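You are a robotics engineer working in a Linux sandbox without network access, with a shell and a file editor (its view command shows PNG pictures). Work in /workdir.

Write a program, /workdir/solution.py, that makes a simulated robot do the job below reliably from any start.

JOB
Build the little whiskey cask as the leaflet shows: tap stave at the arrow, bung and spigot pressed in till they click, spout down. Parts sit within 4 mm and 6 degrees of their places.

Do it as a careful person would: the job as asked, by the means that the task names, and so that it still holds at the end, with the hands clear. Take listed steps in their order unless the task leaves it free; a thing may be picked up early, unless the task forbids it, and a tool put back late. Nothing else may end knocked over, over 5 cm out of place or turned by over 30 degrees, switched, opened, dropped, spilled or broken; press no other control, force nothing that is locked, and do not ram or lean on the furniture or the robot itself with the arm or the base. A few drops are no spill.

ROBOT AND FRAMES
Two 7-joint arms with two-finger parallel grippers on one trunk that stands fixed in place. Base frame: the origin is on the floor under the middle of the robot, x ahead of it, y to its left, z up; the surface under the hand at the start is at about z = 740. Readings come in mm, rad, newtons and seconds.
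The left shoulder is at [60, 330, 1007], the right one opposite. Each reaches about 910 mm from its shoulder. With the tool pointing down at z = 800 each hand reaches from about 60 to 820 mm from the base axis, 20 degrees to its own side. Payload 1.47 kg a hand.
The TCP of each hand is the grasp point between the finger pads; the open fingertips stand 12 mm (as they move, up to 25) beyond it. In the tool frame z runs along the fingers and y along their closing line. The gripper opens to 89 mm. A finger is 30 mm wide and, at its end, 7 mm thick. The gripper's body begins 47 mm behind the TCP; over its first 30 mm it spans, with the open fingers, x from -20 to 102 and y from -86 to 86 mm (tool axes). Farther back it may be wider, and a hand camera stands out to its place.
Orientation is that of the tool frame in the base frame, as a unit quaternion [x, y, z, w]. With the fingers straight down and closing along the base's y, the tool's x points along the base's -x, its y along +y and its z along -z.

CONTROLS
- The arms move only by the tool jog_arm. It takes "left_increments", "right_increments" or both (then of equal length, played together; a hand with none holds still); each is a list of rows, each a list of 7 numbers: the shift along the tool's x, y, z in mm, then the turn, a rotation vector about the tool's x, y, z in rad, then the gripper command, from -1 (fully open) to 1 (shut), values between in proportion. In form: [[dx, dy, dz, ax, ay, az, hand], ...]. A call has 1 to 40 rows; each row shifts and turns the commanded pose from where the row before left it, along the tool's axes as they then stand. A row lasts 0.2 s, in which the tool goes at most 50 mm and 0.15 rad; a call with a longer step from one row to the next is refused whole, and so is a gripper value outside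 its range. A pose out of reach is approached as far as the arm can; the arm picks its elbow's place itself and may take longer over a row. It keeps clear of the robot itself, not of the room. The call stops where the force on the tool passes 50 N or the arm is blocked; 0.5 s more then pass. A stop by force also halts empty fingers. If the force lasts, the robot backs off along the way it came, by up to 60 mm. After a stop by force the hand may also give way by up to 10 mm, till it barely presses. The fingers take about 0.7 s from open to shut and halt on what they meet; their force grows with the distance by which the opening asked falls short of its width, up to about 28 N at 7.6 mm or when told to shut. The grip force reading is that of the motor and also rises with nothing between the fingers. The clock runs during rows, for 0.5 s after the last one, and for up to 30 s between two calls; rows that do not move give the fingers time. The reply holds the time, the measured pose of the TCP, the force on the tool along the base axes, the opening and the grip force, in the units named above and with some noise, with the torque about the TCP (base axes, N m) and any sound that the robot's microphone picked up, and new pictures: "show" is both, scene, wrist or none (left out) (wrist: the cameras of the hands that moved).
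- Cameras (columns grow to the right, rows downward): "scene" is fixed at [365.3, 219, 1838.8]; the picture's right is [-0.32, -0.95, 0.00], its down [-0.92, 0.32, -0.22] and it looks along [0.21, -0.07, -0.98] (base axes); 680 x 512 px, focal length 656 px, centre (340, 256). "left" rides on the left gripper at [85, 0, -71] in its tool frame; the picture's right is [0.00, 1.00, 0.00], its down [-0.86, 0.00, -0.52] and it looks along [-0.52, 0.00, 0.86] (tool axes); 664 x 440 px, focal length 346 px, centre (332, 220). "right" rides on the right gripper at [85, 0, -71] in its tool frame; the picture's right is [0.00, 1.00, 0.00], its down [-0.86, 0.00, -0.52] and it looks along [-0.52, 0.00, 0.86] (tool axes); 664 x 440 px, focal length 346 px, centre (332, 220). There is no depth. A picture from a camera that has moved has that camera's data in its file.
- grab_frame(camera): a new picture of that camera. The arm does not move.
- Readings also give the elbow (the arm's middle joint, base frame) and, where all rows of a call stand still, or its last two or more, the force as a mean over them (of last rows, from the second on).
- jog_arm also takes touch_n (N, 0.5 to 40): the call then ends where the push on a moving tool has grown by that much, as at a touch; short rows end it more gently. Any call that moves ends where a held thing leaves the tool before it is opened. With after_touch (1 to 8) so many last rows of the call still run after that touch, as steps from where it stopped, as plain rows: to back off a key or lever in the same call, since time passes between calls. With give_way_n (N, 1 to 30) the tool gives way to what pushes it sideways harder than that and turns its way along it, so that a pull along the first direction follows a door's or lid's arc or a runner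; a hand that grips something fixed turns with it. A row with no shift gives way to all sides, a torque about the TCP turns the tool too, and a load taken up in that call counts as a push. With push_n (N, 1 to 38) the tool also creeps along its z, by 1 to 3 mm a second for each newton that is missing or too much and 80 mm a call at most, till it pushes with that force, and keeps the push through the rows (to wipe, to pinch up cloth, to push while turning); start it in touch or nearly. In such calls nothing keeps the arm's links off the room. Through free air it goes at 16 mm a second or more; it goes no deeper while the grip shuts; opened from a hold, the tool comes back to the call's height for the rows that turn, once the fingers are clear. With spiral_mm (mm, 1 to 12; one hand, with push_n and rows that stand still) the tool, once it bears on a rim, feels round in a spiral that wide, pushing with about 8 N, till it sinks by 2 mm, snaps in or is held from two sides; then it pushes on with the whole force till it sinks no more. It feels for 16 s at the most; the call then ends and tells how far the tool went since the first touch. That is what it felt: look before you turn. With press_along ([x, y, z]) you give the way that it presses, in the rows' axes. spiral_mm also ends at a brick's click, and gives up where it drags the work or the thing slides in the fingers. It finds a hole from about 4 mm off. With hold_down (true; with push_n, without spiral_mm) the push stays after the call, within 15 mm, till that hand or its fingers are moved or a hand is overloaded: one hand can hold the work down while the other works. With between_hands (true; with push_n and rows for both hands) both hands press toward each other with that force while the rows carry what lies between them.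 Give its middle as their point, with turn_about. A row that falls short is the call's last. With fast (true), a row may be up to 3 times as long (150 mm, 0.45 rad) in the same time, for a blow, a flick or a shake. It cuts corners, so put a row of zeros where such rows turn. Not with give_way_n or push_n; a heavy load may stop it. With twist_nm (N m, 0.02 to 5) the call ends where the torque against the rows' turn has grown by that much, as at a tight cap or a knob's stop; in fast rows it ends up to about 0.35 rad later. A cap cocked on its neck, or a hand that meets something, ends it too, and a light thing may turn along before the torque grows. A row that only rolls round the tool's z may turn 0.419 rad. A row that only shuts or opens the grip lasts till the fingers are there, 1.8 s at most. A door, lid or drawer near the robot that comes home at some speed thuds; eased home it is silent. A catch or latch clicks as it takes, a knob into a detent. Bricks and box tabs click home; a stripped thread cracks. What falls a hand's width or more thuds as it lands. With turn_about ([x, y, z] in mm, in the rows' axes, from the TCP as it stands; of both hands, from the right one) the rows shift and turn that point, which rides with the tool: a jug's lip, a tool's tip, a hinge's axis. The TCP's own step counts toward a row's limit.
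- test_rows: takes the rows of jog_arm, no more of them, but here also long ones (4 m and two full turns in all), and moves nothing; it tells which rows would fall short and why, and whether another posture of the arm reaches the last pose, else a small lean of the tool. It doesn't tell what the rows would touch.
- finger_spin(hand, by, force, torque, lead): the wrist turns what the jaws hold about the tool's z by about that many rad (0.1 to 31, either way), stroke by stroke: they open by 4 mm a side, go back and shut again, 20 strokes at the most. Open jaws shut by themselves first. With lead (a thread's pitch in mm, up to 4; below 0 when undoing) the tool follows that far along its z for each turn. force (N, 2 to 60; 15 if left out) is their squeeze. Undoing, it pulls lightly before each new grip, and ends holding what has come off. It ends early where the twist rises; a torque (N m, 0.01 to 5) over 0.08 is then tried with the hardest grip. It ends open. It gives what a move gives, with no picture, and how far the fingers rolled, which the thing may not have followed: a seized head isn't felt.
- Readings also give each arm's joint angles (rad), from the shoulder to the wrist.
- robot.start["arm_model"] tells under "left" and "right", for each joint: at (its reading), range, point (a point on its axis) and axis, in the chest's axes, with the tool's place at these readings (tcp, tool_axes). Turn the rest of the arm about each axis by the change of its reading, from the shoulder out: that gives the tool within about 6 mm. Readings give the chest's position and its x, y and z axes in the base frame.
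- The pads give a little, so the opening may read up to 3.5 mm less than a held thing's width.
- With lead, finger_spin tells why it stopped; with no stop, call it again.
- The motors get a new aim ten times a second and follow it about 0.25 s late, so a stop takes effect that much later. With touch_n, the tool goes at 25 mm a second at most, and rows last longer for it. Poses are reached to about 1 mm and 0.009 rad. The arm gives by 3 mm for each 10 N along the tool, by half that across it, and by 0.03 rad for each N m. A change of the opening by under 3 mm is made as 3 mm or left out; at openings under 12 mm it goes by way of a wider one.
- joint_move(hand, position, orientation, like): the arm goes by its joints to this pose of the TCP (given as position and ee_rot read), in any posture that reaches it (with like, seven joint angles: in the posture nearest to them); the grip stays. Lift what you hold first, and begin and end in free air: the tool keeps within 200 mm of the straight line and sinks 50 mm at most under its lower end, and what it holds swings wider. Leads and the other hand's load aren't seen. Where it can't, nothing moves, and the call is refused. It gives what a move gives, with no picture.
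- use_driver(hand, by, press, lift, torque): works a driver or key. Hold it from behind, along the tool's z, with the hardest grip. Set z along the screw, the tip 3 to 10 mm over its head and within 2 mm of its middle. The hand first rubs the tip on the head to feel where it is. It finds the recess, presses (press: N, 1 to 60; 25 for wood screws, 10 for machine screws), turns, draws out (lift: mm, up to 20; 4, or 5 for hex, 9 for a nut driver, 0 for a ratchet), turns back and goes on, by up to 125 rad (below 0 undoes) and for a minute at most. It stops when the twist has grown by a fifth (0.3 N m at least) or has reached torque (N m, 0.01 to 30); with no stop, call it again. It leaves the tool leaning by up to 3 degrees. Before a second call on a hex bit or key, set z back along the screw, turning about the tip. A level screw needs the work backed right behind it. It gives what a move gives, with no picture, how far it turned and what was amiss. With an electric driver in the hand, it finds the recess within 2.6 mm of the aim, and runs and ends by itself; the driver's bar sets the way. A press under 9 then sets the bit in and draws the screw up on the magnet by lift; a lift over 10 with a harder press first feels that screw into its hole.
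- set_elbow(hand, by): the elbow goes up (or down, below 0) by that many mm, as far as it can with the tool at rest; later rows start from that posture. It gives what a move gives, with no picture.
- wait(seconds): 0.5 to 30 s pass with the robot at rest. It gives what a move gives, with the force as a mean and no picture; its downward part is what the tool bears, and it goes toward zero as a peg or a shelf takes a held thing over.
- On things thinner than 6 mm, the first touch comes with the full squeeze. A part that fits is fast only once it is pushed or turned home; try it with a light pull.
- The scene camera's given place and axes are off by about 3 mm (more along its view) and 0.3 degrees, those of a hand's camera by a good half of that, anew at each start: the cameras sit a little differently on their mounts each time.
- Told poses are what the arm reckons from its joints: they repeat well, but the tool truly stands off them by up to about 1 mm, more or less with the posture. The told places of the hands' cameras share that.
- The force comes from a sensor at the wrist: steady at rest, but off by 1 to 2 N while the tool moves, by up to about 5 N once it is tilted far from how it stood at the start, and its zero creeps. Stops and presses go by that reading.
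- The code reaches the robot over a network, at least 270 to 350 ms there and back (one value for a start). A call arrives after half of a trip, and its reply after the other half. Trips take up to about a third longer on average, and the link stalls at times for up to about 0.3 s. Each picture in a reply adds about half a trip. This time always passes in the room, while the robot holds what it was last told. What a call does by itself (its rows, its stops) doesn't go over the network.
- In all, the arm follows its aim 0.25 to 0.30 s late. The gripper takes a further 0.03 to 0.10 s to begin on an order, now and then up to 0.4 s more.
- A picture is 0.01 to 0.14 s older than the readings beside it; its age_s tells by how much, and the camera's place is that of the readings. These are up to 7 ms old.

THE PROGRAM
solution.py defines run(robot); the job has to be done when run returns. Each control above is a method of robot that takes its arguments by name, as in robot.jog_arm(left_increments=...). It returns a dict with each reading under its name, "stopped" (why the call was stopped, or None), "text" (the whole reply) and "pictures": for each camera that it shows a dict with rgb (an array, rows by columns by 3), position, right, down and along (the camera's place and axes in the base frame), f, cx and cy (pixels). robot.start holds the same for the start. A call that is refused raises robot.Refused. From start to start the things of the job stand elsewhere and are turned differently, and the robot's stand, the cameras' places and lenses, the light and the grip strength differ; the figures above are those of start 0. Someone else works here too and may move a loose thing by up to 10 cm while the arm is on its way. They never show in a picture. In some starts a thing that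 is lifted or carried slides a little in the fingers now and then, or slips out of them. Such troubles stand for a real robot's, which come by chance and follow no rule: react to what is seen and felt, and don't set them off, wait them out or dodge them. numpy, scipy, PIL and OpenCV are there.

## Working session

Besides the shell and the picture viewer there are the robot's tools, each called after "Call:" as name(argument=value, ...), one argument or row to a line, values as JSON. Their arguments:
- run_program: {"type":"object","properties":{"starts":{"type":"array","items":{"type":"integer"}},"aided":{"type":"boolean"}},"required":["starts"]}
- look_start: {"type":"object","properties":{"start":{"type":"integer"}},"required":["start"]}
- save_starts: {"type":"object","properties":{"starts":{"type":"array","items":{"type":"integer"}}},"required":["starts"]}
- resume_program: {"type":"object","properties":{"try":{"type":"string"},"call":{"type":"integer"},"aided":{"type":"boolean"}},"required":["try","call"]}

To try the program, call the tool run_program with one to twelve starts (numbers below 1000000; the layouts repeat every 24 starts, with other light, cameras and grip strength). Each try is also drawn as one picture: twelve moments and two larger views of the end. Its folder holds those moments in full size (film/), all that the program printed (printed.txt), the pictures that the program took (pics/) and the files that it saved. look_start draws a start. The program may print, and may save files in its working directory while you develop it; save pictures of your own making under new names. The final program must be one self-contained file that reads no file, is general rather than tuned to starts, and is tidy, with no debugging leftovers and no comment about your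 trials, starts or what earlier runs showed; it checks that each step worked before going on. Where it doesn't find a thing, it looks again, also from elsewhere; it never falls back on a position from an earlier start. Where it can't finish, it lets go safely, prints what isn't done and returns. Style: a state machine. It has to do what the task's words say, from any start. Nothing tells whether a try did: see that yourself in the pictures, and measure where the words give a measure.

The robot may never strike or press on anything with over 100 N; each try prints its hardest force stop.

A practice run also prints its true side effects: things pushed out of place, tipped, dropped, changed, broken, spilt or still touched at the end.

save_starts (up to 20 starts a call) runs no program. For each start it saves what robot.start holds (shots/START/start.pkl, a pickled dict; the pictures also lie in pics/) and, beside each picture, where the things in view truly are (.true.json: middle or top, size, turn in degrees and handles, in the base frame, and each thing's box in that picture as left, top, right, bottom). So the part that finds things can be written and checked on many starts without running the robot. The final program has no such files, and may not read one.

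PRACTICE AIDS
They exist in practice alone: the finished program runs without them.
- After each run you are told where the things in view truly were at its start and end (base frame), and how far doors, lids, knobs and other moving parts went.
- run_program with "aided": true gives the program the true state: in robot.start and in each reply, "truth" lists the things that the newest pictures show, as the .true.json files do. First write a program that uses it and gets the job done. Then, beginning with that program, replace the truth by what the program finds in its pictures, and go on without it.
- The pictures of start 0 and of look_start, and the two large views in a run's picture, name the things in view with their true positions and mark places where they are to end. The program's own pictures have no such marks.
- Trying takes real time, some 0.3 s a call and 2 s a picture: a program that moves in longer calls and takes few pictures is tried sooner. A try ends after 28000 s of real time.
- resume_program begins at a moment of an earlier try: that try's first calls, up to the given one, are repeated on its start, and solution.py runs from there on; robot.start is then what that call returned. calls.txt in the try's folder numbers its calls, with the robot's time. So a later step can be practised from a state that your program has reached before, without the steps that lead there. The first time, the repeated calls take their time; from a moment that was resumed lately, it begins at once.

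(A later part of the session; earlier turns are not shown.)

```bash
cd /workdir && cat src/60_grasp.py
```

```text
# ---------------------------------------------------------------- ways to take hold of a thing

TIP_GAP = 1.2
FAIR = 20.0  # grasps that cost more are a last resort
RUN_UP = 6.0  # between the fingertips and a thing that they are to push
FRONTMOST, LEFTMOST = 340, 530  # things are put no nearer to the bench's edges
SPAN = 62.0  # between two fingertips that press on a thing to slide it


class Grasp:
    """A way to hold a thing: the tool's pose in the thing's frame, the width it closes to, and what speaks against it.

    From a final grasp the thing can go into its place; from any other it has to be set down and taken anew.
    """

    def __init__(self, t, width, cost, final):
        self.pose, self.width, self.cost, self.final = t, width, cost, final
        self.opening = self.posture = self.above = self.poses = None


class Slide:
    """A way to slide a lying thing to a goal pose: pushed from behind, or pressed under two fingertips."""

    def __init__(self, shift, goal, cost, posture, above, poses, opening, pushed):
        self.shift, self.goal, self.cost, self.posture, self.above = shift, goal, cost, posture, above
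        self.poses, self.opening, self.pushed = poses, opening, pushed


def pinch(point, across, way, width, cost=0.0, final=False):
    """The two grasps that close along across and reach along way with their fingertips to the point."""
    for sign in (1, -1):
        t = pose(point, frame(way, np.cross(sign * np.asarray(across, float), way)))
        yield Grasp(backed(t, fingertip(width)), width, cost, final)


def leaning(corner, ahead, lean, width, cost, final):
    """Grasps from above that lean in a level direction, given by the fingertips' lower corner."""
    edge = np.cos(lean) * ahead + np.sin(lean) * Z
    return pinch(corner + 15.6 * edge * (1 if lean >= 0 else -1), np.cross(Z, ahead),
                 np.sin(lean) * ahead - np.cos(lean) * Z,
                 width, cost, final)


def spun(grasps, count):
    return [Grasp(turn(2, 2 * np.pi * k / count) @ g.pose, g.width, g.cost, g.final)
            for g in grasps for k in range(count)]


def stave_grasps(aside):
    """By the faces of its top, so far aside of its middle, to set it in; by its edges or faces to move it."""
    grasps = [g for depth in (27, 21) for g in pinch((aside, -2.7, 62.5 - depth), Y, -Z, 11.6, (27 - depth) / 8, True)]
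    for lean in rad([10, 30, 45, 60, 75, 90, 110, 130, 150]):
        for face, height in itertools.product((1, -1), (-44, -30, -18, -10, -3, 4, 11, 18, 25, 32, 40)):
            way = face * np.sin(lean) * Y - np.cos(lean) * Z
            cost = 1.5 + abs(height) / 80 + 0.8 * np.sin(lean) ** 4
            for grasp in pinch((0, 2, height) + way * (12 / max(np.sin(lean), 0.5)), X, way,
                               44.0 - abs(height) / 14, cost):
                rolls = (0, -0.12, 0.12, -0.24, 0.24) if np.sin(lean) > 0.8 else (0,)
                grasps += [Grasp(turn(2, roll) @ grasp.pose, grasp.width, cost + 10 * abs(roll), False)
                           for roll in rolls]
    # Shallow ones, to lay down a stave that stands upside down.
    for face, height, depth in itertools.product((1, -1), (-44, -30), (0, -3, -6, -9, -12)):
        way = face * np.sin(2.25) * Y - np.cos(2.25) * Z
        grasps += pinch((0, 2, height) + way * depth, X, way, 44.0 - abs(height) / 14, 3 - depth / 6)
    for lean, height in itertools.product(rad([-130, -80, -50, -25, 0, 25, 50, 80, 130]), (46, 16, -3, -40)):
        way = np.sin(lean) * X - np.cos(lean) * Z
        grasps += pinch((0, -2, height) + way * 10, Y, way, 15.0 - abs(height) / 14, 1.8)
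    return grasps


def hoop_grasps(radius):
    """By the wall."""
    return spun([g for lean in rad([0, -8, 8, -15, 15]) for g in
                 leaning(np.array([radius - 2.2, 15.6 * np.cos(lean) * (-1 if lean >= 0 else 1), 2.6 - 5 * abs(lean)]),
                         Y, lean, 4.4, 8 * abs(lean), True)], 16)


def head_grasps():
    """By the knob; or, to turn it over, by the plug on its underside."""
    grasps = [g for lean in rad([0, 12, 24, 36, 48]) for g in
              leaning(np.array([0, -max(2.3, 15.6 - 26 * lean), 15.6]), Y, lean, 31.8, 1.5 * lean, True)]
    for lean in rad([38, 50, 62]):
        grasps += [Grasp(turn(0, np.pi) @ g.pose, g.width, g.cost, False)
                   for g in leaning(-6.7 * Z, Y, lean, 81.5, 2, False)]
    return spun(grasps, 12)


def bung_grasps():
    """By the cap, the fingers clear of the shank, to set it in; else across its middle or by its ends."""
    grasps = []
    for lean in rad([0, 15, 30, 45, 60, 75]):
        grasps += leaning(np.array([0, -max(4, 15.6 - 22 * lean), 1.5 - 6 * lean]), Y, lean, 23.4, 1.2 * lean, True)
    for lean in rad([45, 70, 90, 110, 135, 160, 180]):
        way = np.sin(lean) * Y - np.cos(lean) * Z
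        grasps += pinch(6.5 * Z + 9 * way, X, way, 23.4, 1.5)
    for aside in (-10, 10):
        grasps += pinch((0, 9, 6.5 + aside), X, Y, 23.4, 2)
    for aside in (0, -8, 8, -13, 13):
        grasps += pinch((aside, 8, 0.5), Z, Y, 29, 1.8 + abs(aside) / 10)
    return spun(grasps, 24)


def spigot_grasps():
    """By its body, clear of the shank, to set it in; else by any two sides that face away from each other."""
    grasps = []
    for lean, back in itertools.product(rad([0, 8, 16, 24, 32]), (0, 6, 12)):
        corner = np.array([-3 - back - 31.2 * np.cos(lean), 0, -6.4])
        grasps += leaning(corner, X, lean, 15.6, back / 10 + lean, True)
    for (x, z), across, width, cost in (((-13.5, 0), Y, 15.6, 1.5), ((-4.8, 0), X, 44.4, 2.5), ((-8, 7), Z, 29.1, 5),
                                        ((-21.4, -0.8), Z, 44.5, 5), ((-15.4, 17.7), X, 21.8, 5), ((9, 0), Z, 8.8, 7),
                                        ((-21.4, -16), X, 8.6, 7)):
        for way, aside in itertools.product(ring(1, 0, 16) @ frame(across, np.roll(across, 1)).T, (0, -7, 7, -14, 14)):
            point = (x, 0, z) + 6 * way + aside * np.cross(across, way)
            grasps += pinch(point, across, way, width, cost + abs(aside) / 6)
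    # Lying, by its handle's ends, so that it can be stood up.
    for lean, ahead, height in itertools.product(rad([24, 32, 40]), (Y, -Y), (9.5, 11.5)):
        corner = (-15.4 * X + (6.2 - 31.2 * np.cos(lean)) * ahead
                  + (height + 14 * np.tan(lean) - 31.2 * np.sin(lean)) * Z)
        grasps += leaning(corner, ahead, lean, 21.8, 2 - lean, False)
    return grasps


@functools.cache
def grasps_of(kind, aside=0.0):
    makers = {"stave": lambda: stave_grasps(aside), "hoop": lambda: hoop_grasps(kind.box[1, 0]),
              "head": head_grasps, "bung": bung_grasps, "spigot": spigot_grasps}
    return makers[kind.family]()


def squared(kind, t):
    """A tool's pose in a round thing's frame, spun so that it closes along the thing's x."""
    return turn(2, -bearing(t[:3, 1])) @ t if kind.round else t


def bite(kind, grasp):
    """The grasp centred on what lies between its pads, with the poorness of that hold added to its cost; or None."""
    points, tip = apply(inv(grasp.pose), kind.skin), fingertip(grasp.width)
    points = points[(np.abs(points[:, 0]) < 16.5) & (np.abs(points[:, 1]) < grasp.width / 2 + 7)
                    & (points[:, 2] < tip + 0.7) & (points[:, 2] > tip - 39)]
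    sure = points[(np.abs(points[:, 0]) < 14.5) & (points[:, 2] < tip - 2.2)]
    if len(sure) < 10:
        return None
    low, high = sure[:, 1].min(), sure[:, 1].max()
    give = 1.5 if kind.family == "hoop" else 0.45
    patches = [sure[np.abs(sure[:, 1] - side) < give][:, ::2] for side in (low, high)]
    spread = min(norm(np.ptp(patch, axis=0)) for patch in patches)
    depth = min(tip - patch[:, 1].min() for patch in patches)
    gaps = np.maximum(patches[0].min(0) - patches[1].max(0), patches[1].min(0) - patches[0].max(0))
    askew = norm(np.maximum(0, gaps))
    snag = np.ptp(points[:, 1]) - (high - low)  # by how much wider it is just at the pads' edges
    if (snag > 3 or askew > 2 + (grasp.width > 30) * grasp.width * abs(grasp.pose[1, 1]) * (kind.family == "stave")
            or not -7 < high - low - grasp.width < 3):
        return None
    cost = grasp.cost + 6 / (spread + 2) + 0.2 * max(0, 7 - depth) + max(0, snag - give)
    on_slopes = high - low < grasp.width - {"stave": 4 if grasp.width > 30 else 7, "bung": 1.5}.get(kind.family, 7)
    cost += FAIR * on_slopes
    return Grasp(grasp.pose @ pose(Y * (low + high) / 2), high - low, cost, grasp.final)


def fitted_in(thing, grasp, room):
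    """The grasp drawn back as far as the fingers need, with the widest opening that has room; or None."""
    best, steepness = None, max(0.4, -(thing.pose @ grasp.pose)[2, 2])
    for play in (16, 9, 5):
        g, opening = grasp.pose, min(WIDE, grasp.width + play)
        for _ in range(5):
            gap = room.fingers(thing.pose @ g, opening, grasp.width - 2)
            if gap > TIP_GAP - 0.1:
                break
            g = backed(g, max((TIP_GAP - gap) / steepness, 1.5 * (gap < 0.5)))
        held = bite(thing.kind,
                    Grasp(g, grasp.width, grasp.cost + 0.15 * grasp.final * apart(g, grasp.pose)[0], grasp.final))
        if held is None:
            continue
        tool, held.opening = thing.pose @ held.pose, min(WIDE, held.width + play)
        beside = min(room.fingers(backed(tool, by), held.opening) for by in (3, 20, 45))
        if room.fingers(tool, held.opening, held.width - 2) > 0.6 and beside > 0.8:
            held.cost += 4 / min(beside, 3.5) + 4 / play - 0.43
            if best is None or held.cost < best.cost:
                best = held
            if beside > 3:
                break
    return best


def way_out(thing, room, tool, width):
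    """The first shift by which the thing comes free of its neighbours: upward, or else out from under them; or None."""
    near = apply(inv(thing.pose), room.patch(thing.middle, thing.kind.size / 2 + 50, fine=True).T)
    low, high = thing.kind.box + (2.0 if thing.kind.size < 100 else 4.0) * np.array([[1], [-1]])
    if thing.kind.family == "stave":
        high[1] = 0.5

    def inside(points):
        within = (points > low) & (points < high)
        if thing.kind.family == "hoop":
            return within[..., 2] & (np.abs(norm(points[..., :2]) - thing.kind.box[1, 0] - 1) < 2)
        return within.all(-1)

    def passes(shifts):
        return inside(near - (shifts @ thing.pose[:3, :3])[:, None]).any(0).sum() < 3

    near = near[~inside(near) & (norm(near) < thing.kind.size / 2 + 55)]
    steps, ways = np.arange(3, 40, 3)[:, None], [Z, -tool[:3, 2], thing.pose[:3, 2] * np.sign(thing.pose[2, 2])]
    for way in ways[::-1] if thing.tilt < 0.3 else ways:
        if way[2] > 0.4 and passes(steps * way):
            return 25 * way
    if thing.kind.size < 100 and np.mean(room.buried(thing.skin) > 2) < 0.08:
        return 25 * Z  # its corners lie beside its neighbours, not under them
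    for length, angle in itertools.product((24, 48), np.arange(8) * np.pi / 4):
        shift = length * heading(bearing(-thing.pose[:3, 0]) + angle) + Z
        if (passes(np.r_[steps / 39 * shift, shift + 2 * steps * Z])
                and all(room.fingers(t, width) > 0.5 for t in line(tool, shifted(tool, shift), 8))):
            return shift
    return None


def with_moves(arm, thing, grasp, room):
    """Adds the moves in and out to a fitted grasp; gives whether the arm can make them."""
    tool, kind = thing.pose @ grasp.pose, thing.kind
    gap = min(room.body(backed(tool, by), grasp.opening) for by in (0, 35, 70))
    own = min(box_distance(body_boxes(grasp.width), grasp.pose, kind.dots.T, 7) - 3,
              *(box_distance(finger_boxes(grasp.opening), backed(grasp.pose, by), kind.skin.T, 4) for by in (0, 8, 16)))
    shift = way_out(thing, room, tool, grasp.width) if gap > 1.5 and own > 0.3 else None
    if shift is None:
        return False
    grasp.above, free = backed(tool, 75), shifted(tool, shift)
    inward = unit((arm.chain.shoulder - tool[:3, 3]) * (1, 1, 0))
    for rise, back in ((50, 0), (50, 15), (90, 0), (90, 30), (130, 0), (130, 40), (50, 0)):
        grasp.poses = [tool, free, shifted(free, rise * Z + back * inward)]
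        if room.load(grasp.poses[2], Thing(kind, inv(grasp.pose))) > 20 and arm.chain.slack(grasp.poses[2]) > 8:
            break
    gap = min(gap, *(room.body(t, grasp.width) for t in line(tool, grasp.poses[2], 35)))
    grasp.posture, cost = arm.posture(room, grasp.above, grasp.poses) if gap > 1.5 else (None, np.inf)
    grasp.cost += cost + 4 / np.clip(gap, 1.5, 12) + 4 / max(own, 0.3) - 1.33
    return grasp.posture is not None


def best_grasp(arm, thing, grasps, room, finish, ceiling=np.inf):
    """The cheapest grasp that the arm can take, counting what finish says it costs to go on from it; or None."""
    tools = thing.pose @ np.array([grasp.pose for grasp in grasps])
    possible = (tools[:, 2, 2] < -0.25) & (arm.chain.slack(tools @ pose(-25 * Z)) > 0)
    queue = [(grasps[k].cost + 1.2 + arm.shuns(tools[k]), k, 0, grasps[k]) for k in np.flatnonzero(possible)]
    heapq.heapify(queue)
    while queue and queue[0][0] < ceiling:
        _, k, stage, grasp = heapq.heappop(queue)
        if stage == 0:
            grasp = fitted_in(thing, grasp, room) if room.body(backed(tools[k], 12), grasp.width + 5, 5) > 0 else None
            if grasp is None:
                continue
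            grasp.cost += arm.shuns(tools[k])
        elif stage == 1:
            if not with_moves(arm, thing, grasp, room):
                continue
        elif stage == 2:
            grasp.cost += finish(grasp)
        else:
            return grasp
        heapq.heappush(queue, (grasp.cost, k, stage + 1, grasp))
    return None


def touches(points, thing, within):
    return thing.kind.tree.query(apply(inv(thing.pose), points), distance_upper_bound=within)[0] < within


def propped_by(thing, others):
    """Whether the thing would stay as it is with only the bench and these others to rest on."""
    skin = thing.skin[::2]
    touching = skin[:, 2] < TABLE + 2.5
    for other in others:
        if norm(other.middle - thing.middle) < (other.kind.size + thing.kind.size) / 2:
            touching |= touches(skin, other, 2.8)
    toward = (skin[touching] - thing.middle)[:, :2] @ ring(1, 0, 12)[:, :2].T
    return touching.any() and toward.max(0).min() > -1.5


# ---------------------------------------------------------------- sliding a thing to where it can be taken

def slid(thing, angle, shift, share=1.0):
    """The motion that turns a thing about its upright middle and shifts it."""
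    return pose(thing.middle + share * shift) @ turn(2, share * angle) @ pose(-thing.middle)


def press_points(thing, shift):
    """Pairs of points on top of a lying thing for two fingertips, with a cost for each pair."""
    if thing.kind.family == "stave":
        across = unit(np.cross(thing.pose[:3, 2], Z))
        pairs = [(apply(thing.pose, np.outer((middle - SPAN / 2, middle + SPAN / 2), Z))
                  - 7 * across * (across @ unit(shift)),
                  abs(middle) / 25) for middle in (0, -22, 22)]
    else:
        radius = thing.kind.box[1, 0] - (1.2 if thing.kind.family == "hoop" else 10)
        pairs = [(thing.middle + radius * heading(angle + np.arcsin(SPAN / 2 / radius) * np.array([-1, 1])), 0)
                 for angle in np.arange(8) * np.pi / 4]
    skin = thing.skin
    for points, cost in pairs:
        points[:, 2] = [skin[norm((skin - point)[:, :2]) < 3, 2].max(initial=0) for point in points]
        if abs(points[0, 2] - points[1, 2]) < 0.4 * SPAN and points[:, 2].min() > TABLE:
            yield points, cost


def drag_moves(arm, thing, angle, shift, room):
    """The handiest Slide that turns and shifts the thing so under two fingertips, or None."""
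    count = int(max(norm(shift) / 3, abs(angle) / 0.055)) + 1
    motions = np.array([slid(thing, angle, shift, k / count) for k in range(count + 1)])
    options, best = [], None
    for (a, b), cost in press_points(thing, shift):
        along = unit(b - a)
        aside = unit(np.cross(along, Z))
        for lean, sign in itertools.product(rad([-52, -36, -20, 20, 36, 52]), (1, -1)):
            way = np.sin(lean) * aside + np.cos(lean) * np.cross(along, aside)
            r = frame(way, np.cross(sign * along, way))
            tool = pose((a + b) / 2, r) @ pose((15.5 * np.sign(r[2, 0]), 0, -fingertip(SPAN - 7)))
            options.append((cost + abs(abs(lean) - 0.5) + arm.shuns(tool), motions @ tool))
    for cost, poses in sorted(options, key=lambda option: option[0]):
        if (best is None or cost < best.cost) and arm.chain.slack(poses).min() > 4:
            some = list(poses[np.unique(np.linspace(0, count, 5).astype(int))])
            above, away = (shifted(backed(t, 45), 35 * Z) for t in (poses[0], poses[-1]))
            if all(room.fingers(t, SPAN - 7) > 2 and room.body(t, SPAN - 7) > 6 for t in [above, *some, away]):
                q, extra = arm.posture(room, above, some + [away])
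                if q is not None and (best is None or cost + extra < best.cost):
                    best = Slide(shift, motions[-1] @ thing.pose, cost + extra, q, above,
                                 [*poses, away], SPAN - 7, False)
    return best if best and best.cost < 6 else None


@functools.cache
def finger_ends(opening):
    points = surface_points(box_quads(finger_boxes(opening)), 2.0)
    return points[points[:, 2] > fingertip(opening) - 32]


def push_poses(thing, shift, room):
    """Tool poses with the fingertips RUN_UP behind the end or edge of a thing, with their cost and opening."""
    way, under = unit(shift), thing.middle * (1, 1, 0)
    axes = np.c_[way, np.cross(Z, way), Z]
    skin = (thing.skin - under) @ axes
    back = skin[skin[:, 0] < skin[:, 0].min() + 3]
    leans = rad([0, -18, 18, -34, 34, -48, 48])
    stances = [(lean, turn(1, lean), opening) for lean in leans
               for opening in ((45.0,) if np.ptp(skin[:, 1]) > 80 else (0.0, 14.0))]
    stances += [(lean, turn(0, lean) @ turn(2, np.pi / 2), 0.0) for lean in leans]
    for (lean, stance, opening), half in itertools.product(stances, QUARTERS[::2]):
        r = (stance @ turn(0, np.pi) @ half)[:3, :3]
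        tips = finger_ends(opening) @ r.T
        for floor in (TABLE, TABLE + 6):
            height = floor + 2.2 - tips[:, 2].min()
            level = tips[(tips[:, 2] + height > back[:, 2].min() - 3) & (tips[:, 2] + height < back[:, 2].max() + 1)]
            front = level[level[:, 0] > level[:, 0].max(initial=-np.inf) - 2]
            if len(front) and np.ptp(front[:, 1]) > 9:
                place = (back[:, 0].min() - RUN_UP - front[:, 0].max(),
                         -(front[:, 1].min() + front[:, 1].max()) / 2, height)
                tool = pose(under + axes @ place, axes @ r)
                if all(room.fingers(t, opening) > 1.5
                       for t in [tool, *line(tool, shifted(tool, shift + RUN_UP * way), 15)]):
                    yield abs(lean) + 20 / np.ptp(front[:, 1]), tool, opening
                    break


def push_moves(arm, thing, shift, room):
    """The handiest Slide that pushes a thing so far along or across itself, or None."""
    best = None
    for cost, start, opening in sorted(push_poses(thing, shift, room), key=lambda option: option[0]):
        cost, end = cost + arm.shuns(start), shifted(start, shift + RUN_UP * unit(shift))
        above, away = (shifted(backed(t, 25), 45 * Z) for t in (start, shifted(end, -RUN_UP * unit(shift))))
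        poses = [start, end, away]
        if (best is None or cost < best.cost) and arm.chain.slack(np.array([above, *poses])).min() > 4:
            own = min(box_distance(finger_boxes(opening), inv(thing.pose) @ t, thing.kind.skin.T, 3)
                      for t in line(above, start, 8))
            if own > 1 and all(room.body(t, opening) > 6 for t in [above, *line(start, end, 30), *poses]):
                q, extra = arm.posture(room, above, poses)
                if q is not None and (best is None or cost + extra < best.cost):
                    best = Slide(shift, shifted(thing.pose, shift), cost + extra, q, above, poses, opening, True)
    return best if best and best.cost < 8 else None


def detours(arm, thing, room):
    """For shifts of a lying thing in 10 mm steps: how far it has to go on, round the things, to be well in reach."""
    shifts = grid(*[np.arange(-300, 301, 10)] * 2, [0]).reshape(61, 61, 3)
    footprint = thinned(thing.dots * (1, 1, 0), 12) + (TABLE + 3) * Z
    blocked = (room.buried(footprint + shifts[:, :, None]) > 0).sum(2) > 2
    lengths = 3 * np.maximum(0, norm((thing.middle + shifts - arm.chain.shoulder)[..., :2]) - 650) + 3e3 * blocked
    for _ in range(90):
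        lengths = np.minimum(lengths, cv2.erode(lengths, np.ones((3, 3), np.uint8)) + 10 + 60 * blocked)
    return lengths


def slides_of(arm, thing, grasps, room):
    """The slides that nothing bars: the cost of the grasp promised, gain, effort, and the turn, shift and manner.

    A slide gains by bringing the thing on toward the arm, and by getting it clear of other parts.
    """
    stave, small = thing.kind.family == "stave", thing.kind.size < 100
    dots = apply(thing.pose, thing.kind.dots * (0.85 if stave else 1, 1, 1))  # a stave's edges may brush past things
    fixtures = Room([other for other in room.things if not other.kind.loose], room.points, room.balls)
    parts = cKDTree(np.concatenate([[-Z]] + [other.dots for other in room.things if other.kind.loose]))
    touched = np.vstack([other.middle for other in room.things
                         if other.kind.loose and touches(thing.skin[::2], other, 4).any()]
                        + [room.points[touches(room.points, thing, 7)]])
    lengths, leeway = detours(arm, thing, fixtures), {r: max(2.5, r.buried(dots).max() + 1) for r in (room, fixtures)}
    tips = np.array([apply(g.pose, grid((-12, 12), (-g.width / 2 - 8, g.width / 2 + 8), [fingertip(g.width) - 7]))
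                     for g in grasps])
    held, costs = np.array([g.pose for g in grasps]), np.array([g.cost for g in grasps])

    def plight(points, shift):
        return (lengths[tuple(np.round(shift[:2] / 10).astype(int) + 30)]
                + 6 * np.clip(25 - parts.query(points[::4])[0].min(), 0, 20))

    def strands(angle, shift):
        """Whether it could end near the bench's edges, or take a part that it touches along, out of reach."""
        (x, y), away = thing.middle[:2], norm((touched - arm.chain.shoulder)[:, :2])
        if x + shift[0] < min(x, FRONTMOST) or y + shift[1] > max(y, LEFTMOST):
            return True
        return (len(touched)
                and (angle or (norm((touched + shift - arm.chain.shoulder)[:, :2]) > np.maximum(750, away + 3)).any()))

    # Pressed fingertips draw a thing only over the bare bench, and turn it for certain only where it rocks under both.
    on_bench = fixtures.buried(thing.middle * (1, 1, 0) + (TABLE + 3) * Z) < 0
    turning = 1 if stave and thing.pose[2, 1] < 0 else 5
    ways = ring(1, 0, 12) @ about(2, bearing(thing.pose[:3, 0 if thing.kind.family == "spigot" else 2])).T
    square, lanes = ways[::3], [way for other in fixtures.things for way in ring(1, 0, 4) @ other.pose[:3, :3].T]
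    pushes = [*ways, *lanes] if small else square if stave else []
    moves = [(0, length * way, True) for length in (14, 35, 70, 110) for way in pushes]
    moves += [(angle, shift, False) for angle in rad([0, -30, 30, -55, 55] if stave else [0]) if on_bench and not small
              for shift in [np.zeros(3)] + [length * way for length in (14, 35, 70, 110) for way in ways]]
    for angle, shift, pushed in moves:
        path = np.array([apply(slid(thing, angle, shift, share), dots) for share in np.linspace(0.1, 1, 10)])
        if ((angle or shift.any()) and not strands(angle, shift)
                and all(((r.buried(path) > most).sum(1) <= 2).all() for r, most in leeway.items())):
            goal = slid(thing, angle, shift) @ thing.pose
            tools = goal @ held
            fine = ((arm.chain.slack(tools) > 12) & (tools[:, 2, 2] < -0.55)
                    & (room.buried(apply(goal, tips)).max(1) < 0))
            promise = costs[fine].min() + 6 / np.sqrt(fine.sum()) if fine.any() else np.inf
            effort = turning * abs(angle) + norm(shift) / 70 + 2 * (not pushed or (square @ unit(shift)).max() < 0.99)
            yield promise, plight(dots, 0 * shift) - plight(path[-1], shift), effort, (angle, shift, pushed)


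def best_slide(arm, thing, grasps, room, plan, least):
    """A slide after which plan finds a grasp; failing that, one of some length that gains at least so much; or None."""
    def feasible(ranked):
        for _, (angle, shift, pushed) in sorted(ranked, key=lambda option: option[0])[:70]:
            slide = push_moves(arm, thing, shift, room) if pushed else drag_moves(arm, thing, angle, shift, room)
            yield from [slide] if slide else []

    options = list(slides_of(arm, thing, grasps, room))
    for slide in itertools.islice(feasible((promise + effort, move)
                                           for promise, _, effort, move in options if promise < np.inf), 12):
        if plan(Thing(thing.kind, slide.goal)) is not None:
            return slide
    return next(feasible((effort - gain / 10, move)
                         for _, gain, effort, move in options if gain > least and norm(move[1]) > 30), None)
```

```bash
cd /workdir && cat src/75_plan.py; cat tmp/st.py
```

```text
# ---------------------------------------------------------------- deciding what to take, how, and where to put it

# How a thing may be set down to be taken anew: its turn about x, and what speaks against that.
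# Stood aslant on its rim, a head lies down with its knob up, and a bung on its side.
STANCES = {"stave": [(0, 0), (np.pi / 2, 4), (-np.pi / 2, 4)],
           "hoop": [(0, 3)],
           "head": [(0, 3), (1.3, 7), (-1.3, 7)],
           "bung": [(np.pi / 2, 2), (-np.pi / 2, 2), (2.0, 4), (-2.0, 4)],
           "spigot": [(np.pi / 2, 7), (-np.pi / 2, 7)]}
ANYHOW = 60.0  # the cost of a hold from which a thing can only be lowered as it hangs
SPINS = [turn(2, k * np.pi / 6) for k in range(12)]
# Where the spigot can be set with its spout in a hole: in the holder's ring, or at either end of a socket of the rack.
SEATS = {"holder": [pose((0, -28, 29.6)) @ spin @ pose(19.4 * X) for spin in SPINS],
         "rack": [pose((x, y, 29)) @ spin @ pose(30.7 * X) for x, y in SOCKETS for spin in SPINS[3::6]]}
TIPPED = pose((8.4, 0, -13)) @ turn(1, 0.96)  # from such a seat in a socket, its shank sinks in


class Planner(Bench):
    """Plans on what is known of the bench, and moves nothing."""

    @property
    def due(self):
        """The leaflet's first step that is still to do, or None."""
        return next((step for step in range(len(STEPS)) if step not in self.built), None)

    @property
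    def wanted(self):
        """The loose things that would do for that step, or may do."""
        return self.all_of(STEPS[self.due]) or self.suspects

    def usual_arm(self, kind):
        return self.right if kind.family in ("hoop", "head") else self.left

    def ways_in(self, step, tool):
        """The ways into a step's place with the tool so on the part: a cost, and the part's poses from free air on."""
        place, family = self.place(step), KINDS[STEPS[step]].family
        if family == "stave":
            # Leaning in on the way down, about its foot, it takes less of the arm's reach.
            low, foot = place @ pose((0, 7, 22)), pose(-62.5 * Z)
            return [(2 * lean, [low @ pose((0, 55 * lean, 128)) @ foot @ turn(0, lean) @ inv(foot), low, place])
                    for lean in (0, 0.14, 0.28)]
        if family == "spigot":
            return [(0, [place @ pose(start) for start in ((-45, 0, 25), (-24, 0, 0), (0, 0, 0))])]
        # The fingertips have to stay above the staves, or the head's knob.
        tips = apply(tool, grid((-15.6, 15.6), (-9, 9), [fingertip(10)]))[:, 2].min()
        floor = STAVE_TOPS - PLACES[step][2, 3] if family == "hoop" else 0
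        end = shifted(place, max(0, floor + 1.5 - tips) * Z)
        return [(0, [shifted(end @ spin, 35 * Z), end @ spin]) for spin in SPINS]

    def free_spots(self, arm, thing):
        """Places on the bench near the arm that will need the thing, with their cost and the room round them."""
        points = thinned(np.concatenate([self.strays] + [other.dots for other in self.things if other is not thing]), 7)
        usual = self.usual_arm(thing.kind)
        home = np.array([410, np.sign(usual.chain.shoulder[1]) * (270 if arm is usual else 90)])
        places = grid(np.arange(FRONTMOST, 620, 20), np.arange(-380, LEFTMOST, 20))
        gaps = np.minimum(cKDTree(points[:, :2]).query(places)[0], norm(places - self.stand[:2, 3]) - 90)
        tall = points[points[:, 2] > TABLE + 55, :2]
        wide = np.minimum(gaps, cKDTree(tall).query(places)[0] - 45) if len(tall) else gaps
        costs = norm(places - home) / 200 + 25 / np.clip(wide, 1, 90) + 1e3 * (wide < 36)
        spots = []
        for k in np.argsort(costs):
            if costs[k] < 3 and len(spots) < 6 and all(norm(places[k] - place) > 55 for place, _, _ in spots):
                spots.append((places[k], costs[k], gaps[k]))
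        return spots

    def at_rest(self, kind, t):
        """How a thing comes to lie that is let go at a pose."""
        racked = "rack" in self.fixed and np.abs(apply(inv(self.fixed["rack"].pose), t[:3, 3])[:2]).max() < 110
        return Thing(kind, t @ TIPPED if kind.family == "spigot" and racked else t)

    def seats(self, spigot):
        """Some free seats from which the spigot can be taken to its place."""
        arm, seats = self.usual_arm(spigot.kind), []
        every = [base.pose @ seat for name, base in self.fixed.items() for seat in SEATS.get(name, [])]
        for seat in sorted(every, key=lambda t: -min(arm.chain.slack(t @ turn(0, np.pi)), 120)
                           - norm((t - self.stand)[:2, 3]) / 3):
            free = all(norm(other.dots - seat[:3, 3]).min() > 45 for other in self.loose if other is not spigot)
            if free and len(seats) < 5 and sum(apart(seat, other)[1] < 0.7 for other in seats) < 2:
                room = self.room(arm, [spigot], alone=True)
                seats += [seat] * bool(self.grasp_for(arm, self.at_rest(spigot.kind, seat), room, True, [], 7))
        return seats

    def ways_down(self, arm, thing):
        """The same for setting a thing down where it can be taken anew."""
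        family = thing.kind.family
        ways = [(2, [shifted(seat, 45 * Z), seat]) for seat in self.seats(thing)] if family == "spigot" else []
        for (place, cost, gap), (angle, extra) in itertools.product(self.free_spots(arm, thing), STANCES[family]):
            corners = apply(turn(0, angle), thing.kind.shape.corners)
            if gap > norm(corners[:, :2]).max() + 10 and not (angle and thing.laid):
                goals = [pose(np.r_[place, TABLE - corners[:, 2].min()]) @ spin @ turn(0, angle) for spin in SPINS]
                ways += [(cost + extra, [shifted(goal, 45 * Z), goal]) for goal in goals]
        return ways

    def best_way(self, arm, room, tool, width, ways):
        """The cheapest of the ways that the arm can go with the tool so on its load: cost, first posture and poses."""
        best = np.inf, None, None
        for extra, poses in sorted(ways, key=lambda way: way[0]):
            tools = [t @ tool for t in poses] + [backed(poses[-1] @ tool, 50)]
            if extra + 0.3 < best[0] and tools[-1][2, 2] < -0.2 and arm.chain.slack(np.array(tools)).min() > 2:
                gap = min(room.body(t, width + 12, 14) for t in tools)
                if gap > 2 and room.fingers(tools[-2], width + 12, width, 1) > -1.5:
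                    q, cost = arm.posture(room, tools[0], tools[1:], near=0.05)
                    best = min(best, (cost + extra + 4 / gap - 0.33, q, poses), key=lambda option: option[0])
        return best

    def at_hand(self, thing):
        """Whether setting the thing down anew could bring nothing."""
        arm = self.usual_arm(thing.kind)
        upright = thing.tilt < 0.06 and abs(thing.skin[:, 2].min() - TABLE) < 3
        within_reach = norm((thing.middle - arm.chain.shoulder)[:2]) < 520
        return upright and within_reach and norm((thing.middle - self.stand[:3, 3])[:2]) > 140

    def grasp_for(self, arm, thing, room, due, down, ceiling):
        """The best grasp to put a thing in its place, if it is due, or else to set it down by one of those ways."""
        step, kind = self.due, thing.kind
        one_neighbour = kind.family == "stave" and (step - 1) % 8 in self.built and (step + 1) % 8 not in self.built
        aside = -2.0 if one_neighbour else 0.0

        def finish(grasp):
            tool, cost = squared(kind, grasp.pose), np.inf
            if grasp.final and due:
                cost = self.best_way(arm, room, tool, grasp.width, self.ways_in(step, tool))[0]
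            grasp.final = cost < np.inf
            if not grasp.final and down:
                cost = min(self.best_way(arm, room, tool, grasp.width, down)[0], ANYHOW)
            return cost

        balked = 6.0 * sum(norm(thing.middle - middle) < 10 for middle in self.balks)
        grasps = [grasp for grasp in grasps_of(kind, aside) if down or grasp.final and due]
        best = best_grasp(arm, thing, grasps, room, finish, ceiling - balked)
        if best is not None:
            best.cost += balked
        return best

    def plan_any_grasp(self, arm, thing, due, ceiling=np.inf):
        return self.plan_grasp(arm, thing, due, ceiling)

    def plan_grasp(self, arm, thing, due, ceiling=FAIR):
        down = [] if self.at_hand(thing) else self.ways_down(arm, thing)
        return self.grasp_for(arm, thing, self.room(arm, [thing], alone=True), due, down, ceiling)

    def plan_poke(self, arm, targets):
        """How best to push the shut fingertips on one of the targets (cost, point, direction).

        Gives the posture 30 mm short of it, the tool's pose at it, and the direction; or None.
        """
        room, options = self.room(arm, alone=not arm.other.busy), []
        for (extra, point, way), lean, spin, roll in itertools.product(targets, rad([0, 14, 28, 42, 56, 72, 86]),
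                                                                       SPINS, SPINS[::3]):
            r = frame(way, Z + 0.01 * X) @ (spin @ turn(1, lean) @ roll)[:3, :3]
            tool = pose(point, r) @ pose(-np.sign((way @ r).round(2)) * (14.6, 6, fingertip(0)))
            start = shifted(tool, -30 * way)
            if (lean or spin is SPINS[0] or spin is SPINS[1]) and r[2, 2] < -0.3 and arm.chain.slack(start) > 0:
                gap = min(room.body(t, 0) for t in (tool, start))
                if gap > 6 and room.fingers(shifted(tool, -7 * way), 0) > 3:
                    q, cost = arm.posture(room, start, [shifted(tool, 15 * way)], near=0.05)
                    if q is not None:
                        options.append((cost + extra + 3 * lean + 20 / gap + arm.shuns(tool), q, tool, way))
        for _, q, tool, way in sorted(options, key=lambda option: option[0])[:12]:
            if not arm.other.busy or arm.route(room, q) is not None:
                return q, tool, way
        return None

    def plan_hold(self, arm):
        """A poke that holds the cask down by its bung or head, or else stands behind it as a stop."""
        targets = [(0, apply(self.built[BUNG_STEP].pose, 15 * Z), -Z)]
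        targets += [(1.5, point, -Z) for point in apply(self.place(HEAD_STEP), ring(40, 14, 8))]
        return self.plan_poke(arm, targets + [(5, apply(self.place(IRON_STEP), (-60.5, 0, 6)), self.stand[:3, 0])])

    def plan_pinch(self, arm, opening):
        """How to take hold of the spigot in its hole: the posture 60 mm short of it and the tool's pose; or None."""
        spigot, place = self.built[SPIGOT_STEP], self.place(SPIGOT_STEP)
        upright = place @ pose(X * min(0, apply(inv(place), spigot.pose[:3, 3])[0]))
        room = self.room(arm, [spigot], alone=True)
        for grasp in sorted((grasp for grasp in grasps_of(spigot.kind) if grasp.final), key=lambda grasp: grasp.cost):
            tool = upright @ grasp.pose
            gap = min(room.body(backed(tool, by), opening) for by in (0, 30, 60))
            if gap > 4 and room.fingers(tool, opening, grasp.width) > 2:
                q, _ = arm.posture(room, backed(tool, 60), [tool])
                if q is not None:
                    return q, tool
        return None

    def plan_any_slide(self, arm, thing, due, rival=None):
        return self.plan_slide(arm, thing, due, rival, -np.inf)

    def plan_slide(self, arm, thing, due, rival=None, gain=25.0):
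        """The best slide toward where the thing can be taken, unless another thing has one already."""
        def grasp_after(moved):
            kept, thing.pose = thing.pose, moved.pose
            grasp = self.plan_grasp(arm, thing, due)
            thing.pose = kept
            return grasp

        lying = abs(thing.pose[2, 2]) < 0.4 if thing.kind.family == "stave" else thing.tilt < 0.3
        if not (lying or thing.kind.size < 100) or rival is not None:
            return None
        return best_slide(arm, thing, grasps_of(thing.kind), self.room(arm, [thing], alone=True), grasp_after, gain)

    def hemmed_in(self):
        """The loose things that could no longer be taken once the cask stands."""
        cask = [Thing(KINDS[STEPS[step]], self.place(step)) for step in range(8)]
        return [thing for thing in self.loose if thing.kind.name != "tap stave" and thing.kind.family != "spigot"
                and norm((thing.middle - self.stand[:3, 3])[:2]) < 230
                and not any(best_grasp(arm, thing, grasps_of(thing.kind),
                                       self.room(arm, [thing], cask, alone=True), lambda grasp: 0, 9)
                            for arm in (self.usual_arm(thing.kind), self.usual_arm(thing.kind).other))]

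    def intruders(self):
        """The loose things that lie in the stand's ring, or lean over it."""
        def intrudes(points):
            return (norm(points[:, :2]) < np.where(points[:, 2] > 43, 75, 55)).any()

        return [thing for thing in self.loose if intrudes(apply(inv(self.stand), thing.dots))]

    def candidates(self):
        """Rounds of (planner, thing, whether it is due) to try in turn, till one of a round has a plan."""
        wanted, staves = self.wanted, self.all_of("stave")
        leaning = [stave for stave in staves if not propped_by(stave, self.fixed.values())
                   and propped_by(stave, [t for t in self.things if t is not stave])]
        leaners = {stave: [other for other in leaning if other is not stave and norm(other.middle - stave.middle) < 130
                           and not propped_by(other, [t for t in self.things if t not in (stave, other)])]
                   for stave in staves}
        free = [thing for thing in wanted if not leaners.get(thing)]
        upon = [other for thing in wanted for other in leaners.get(thing, []) if other not in wanted]
        near = [other for other in self.loose
                if other not in wanted and any(norm(other.middle - t.middle) < 150 for t in wanted)]
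        rounds = [(self.plan_grasp, self.hemmed_in() if not self.built else []),
                  (self.plan_any_grasp, self.intruders()),
                  (self.plan_grasp, free), (self.plan_grasp, upon),
                  (self.plan_grasp, [thing for thing in wanted if thing not in free]),
                  (self.plan_slide, wanted), (self.plan_grasp, near), (self.plan_any_grasp, wanted),
                  (self.plan_slide, near), (self.plan_any_grasp, near), (self.plan_any_slide, wanted)]
        return [[(planner, thing, thing.kind.name == STEPS[self.due]) for thing in things]
                for planner, things in rounds]

    def next_move(self):
        """The arm, the thing, its planner and the plan for what comes next; or None."""
        for options in self.candidates():
            for usual in (True, False):
                best = None
                for planner, thing, due in sorted(options, key=lambda option: option[1].tilt):
                    arm = self.usual_arm(thing.kind) if usual else self.usual_arm(thing.kind).other
                    plan = functools.partial(planner, arm, thing, due)
                    action = plan(best[3].cost) if best else plan()
                    best = (arm, thing, plan, action) if action else best
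                if best:
                    return best
        return None


"""load a dumped state into a dry job"""
from dry import *
def state(run,n):
    r=Fake();j=Job(r);r.job=j;r.state=None
    st,_,d,arms,fixed,loose,built=pickle.load(open('/workdir/runs/%s/state%04d.pkl'%(run,n),'rb'));un=lambda p:Thing(KINDS[p[0]],p[1],p[2])
    j.left.reading.update(d.pop("reading")); j.hand=getattr(j,d.pop("hand")); j.action=Grasp(SAME,0,0,d.pop("final"))
    j.__dict__.update(d); j.home=d.get("home",{12:d.get("bung_home",12 in built),13:13 in built}); j.fixed={p[0]:un(p) for p in fixed}; j.loose=[un(p) for p in loose]; j.built={k:un(p) for k,p in built.items()}
    j.set_bounds()
    for a in (j.left,j.right):
        a.camera,a.mount,a.post,a.aim,a.opening,held,a.held_width=arms[a.side][:7]; a.held=held and un(held)
    return j,st
def view(run,n):
    d=pickle.load(open('/workdir/runs/%s/v%03d.pkl'%(run,n),'rb'));t=d['told'];rgb=cv2.imdecode(d['png'],1)
    c=d.get('lens') or LENS(run,d['side'])
    v=View(dict(position=t[:3,3],along=t[:3,2],right=t[:3,0],rgb=rgb,f=c[0],cx=c[1],cy=c[2]),inv(t)@d['pose'],[d['screens']]);v.rgb=rgb;v.d=d
    return v
def LENS(run,side):
    import json
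    for f in sorted(glob.glob('/workdir/runs/%s/pics/*%s*.json'%(run,side))):
        c=json.load(open(f));return c['f'],c['cx'],c['cy']
def views(run,a,b):
    ns=sorted(int(os.path.basename(f)[1:-4]) for f in glob.glob('/workdir/runs/%s/v*.pkl'%run));return [view(run,n) for n in ns if a<=n<=b]
def states(run): return sorted(int(os.path.basename(f)[5:-4]) for f in glob.glob('/workdir/runs/%s/state*.pkl'%run))
```

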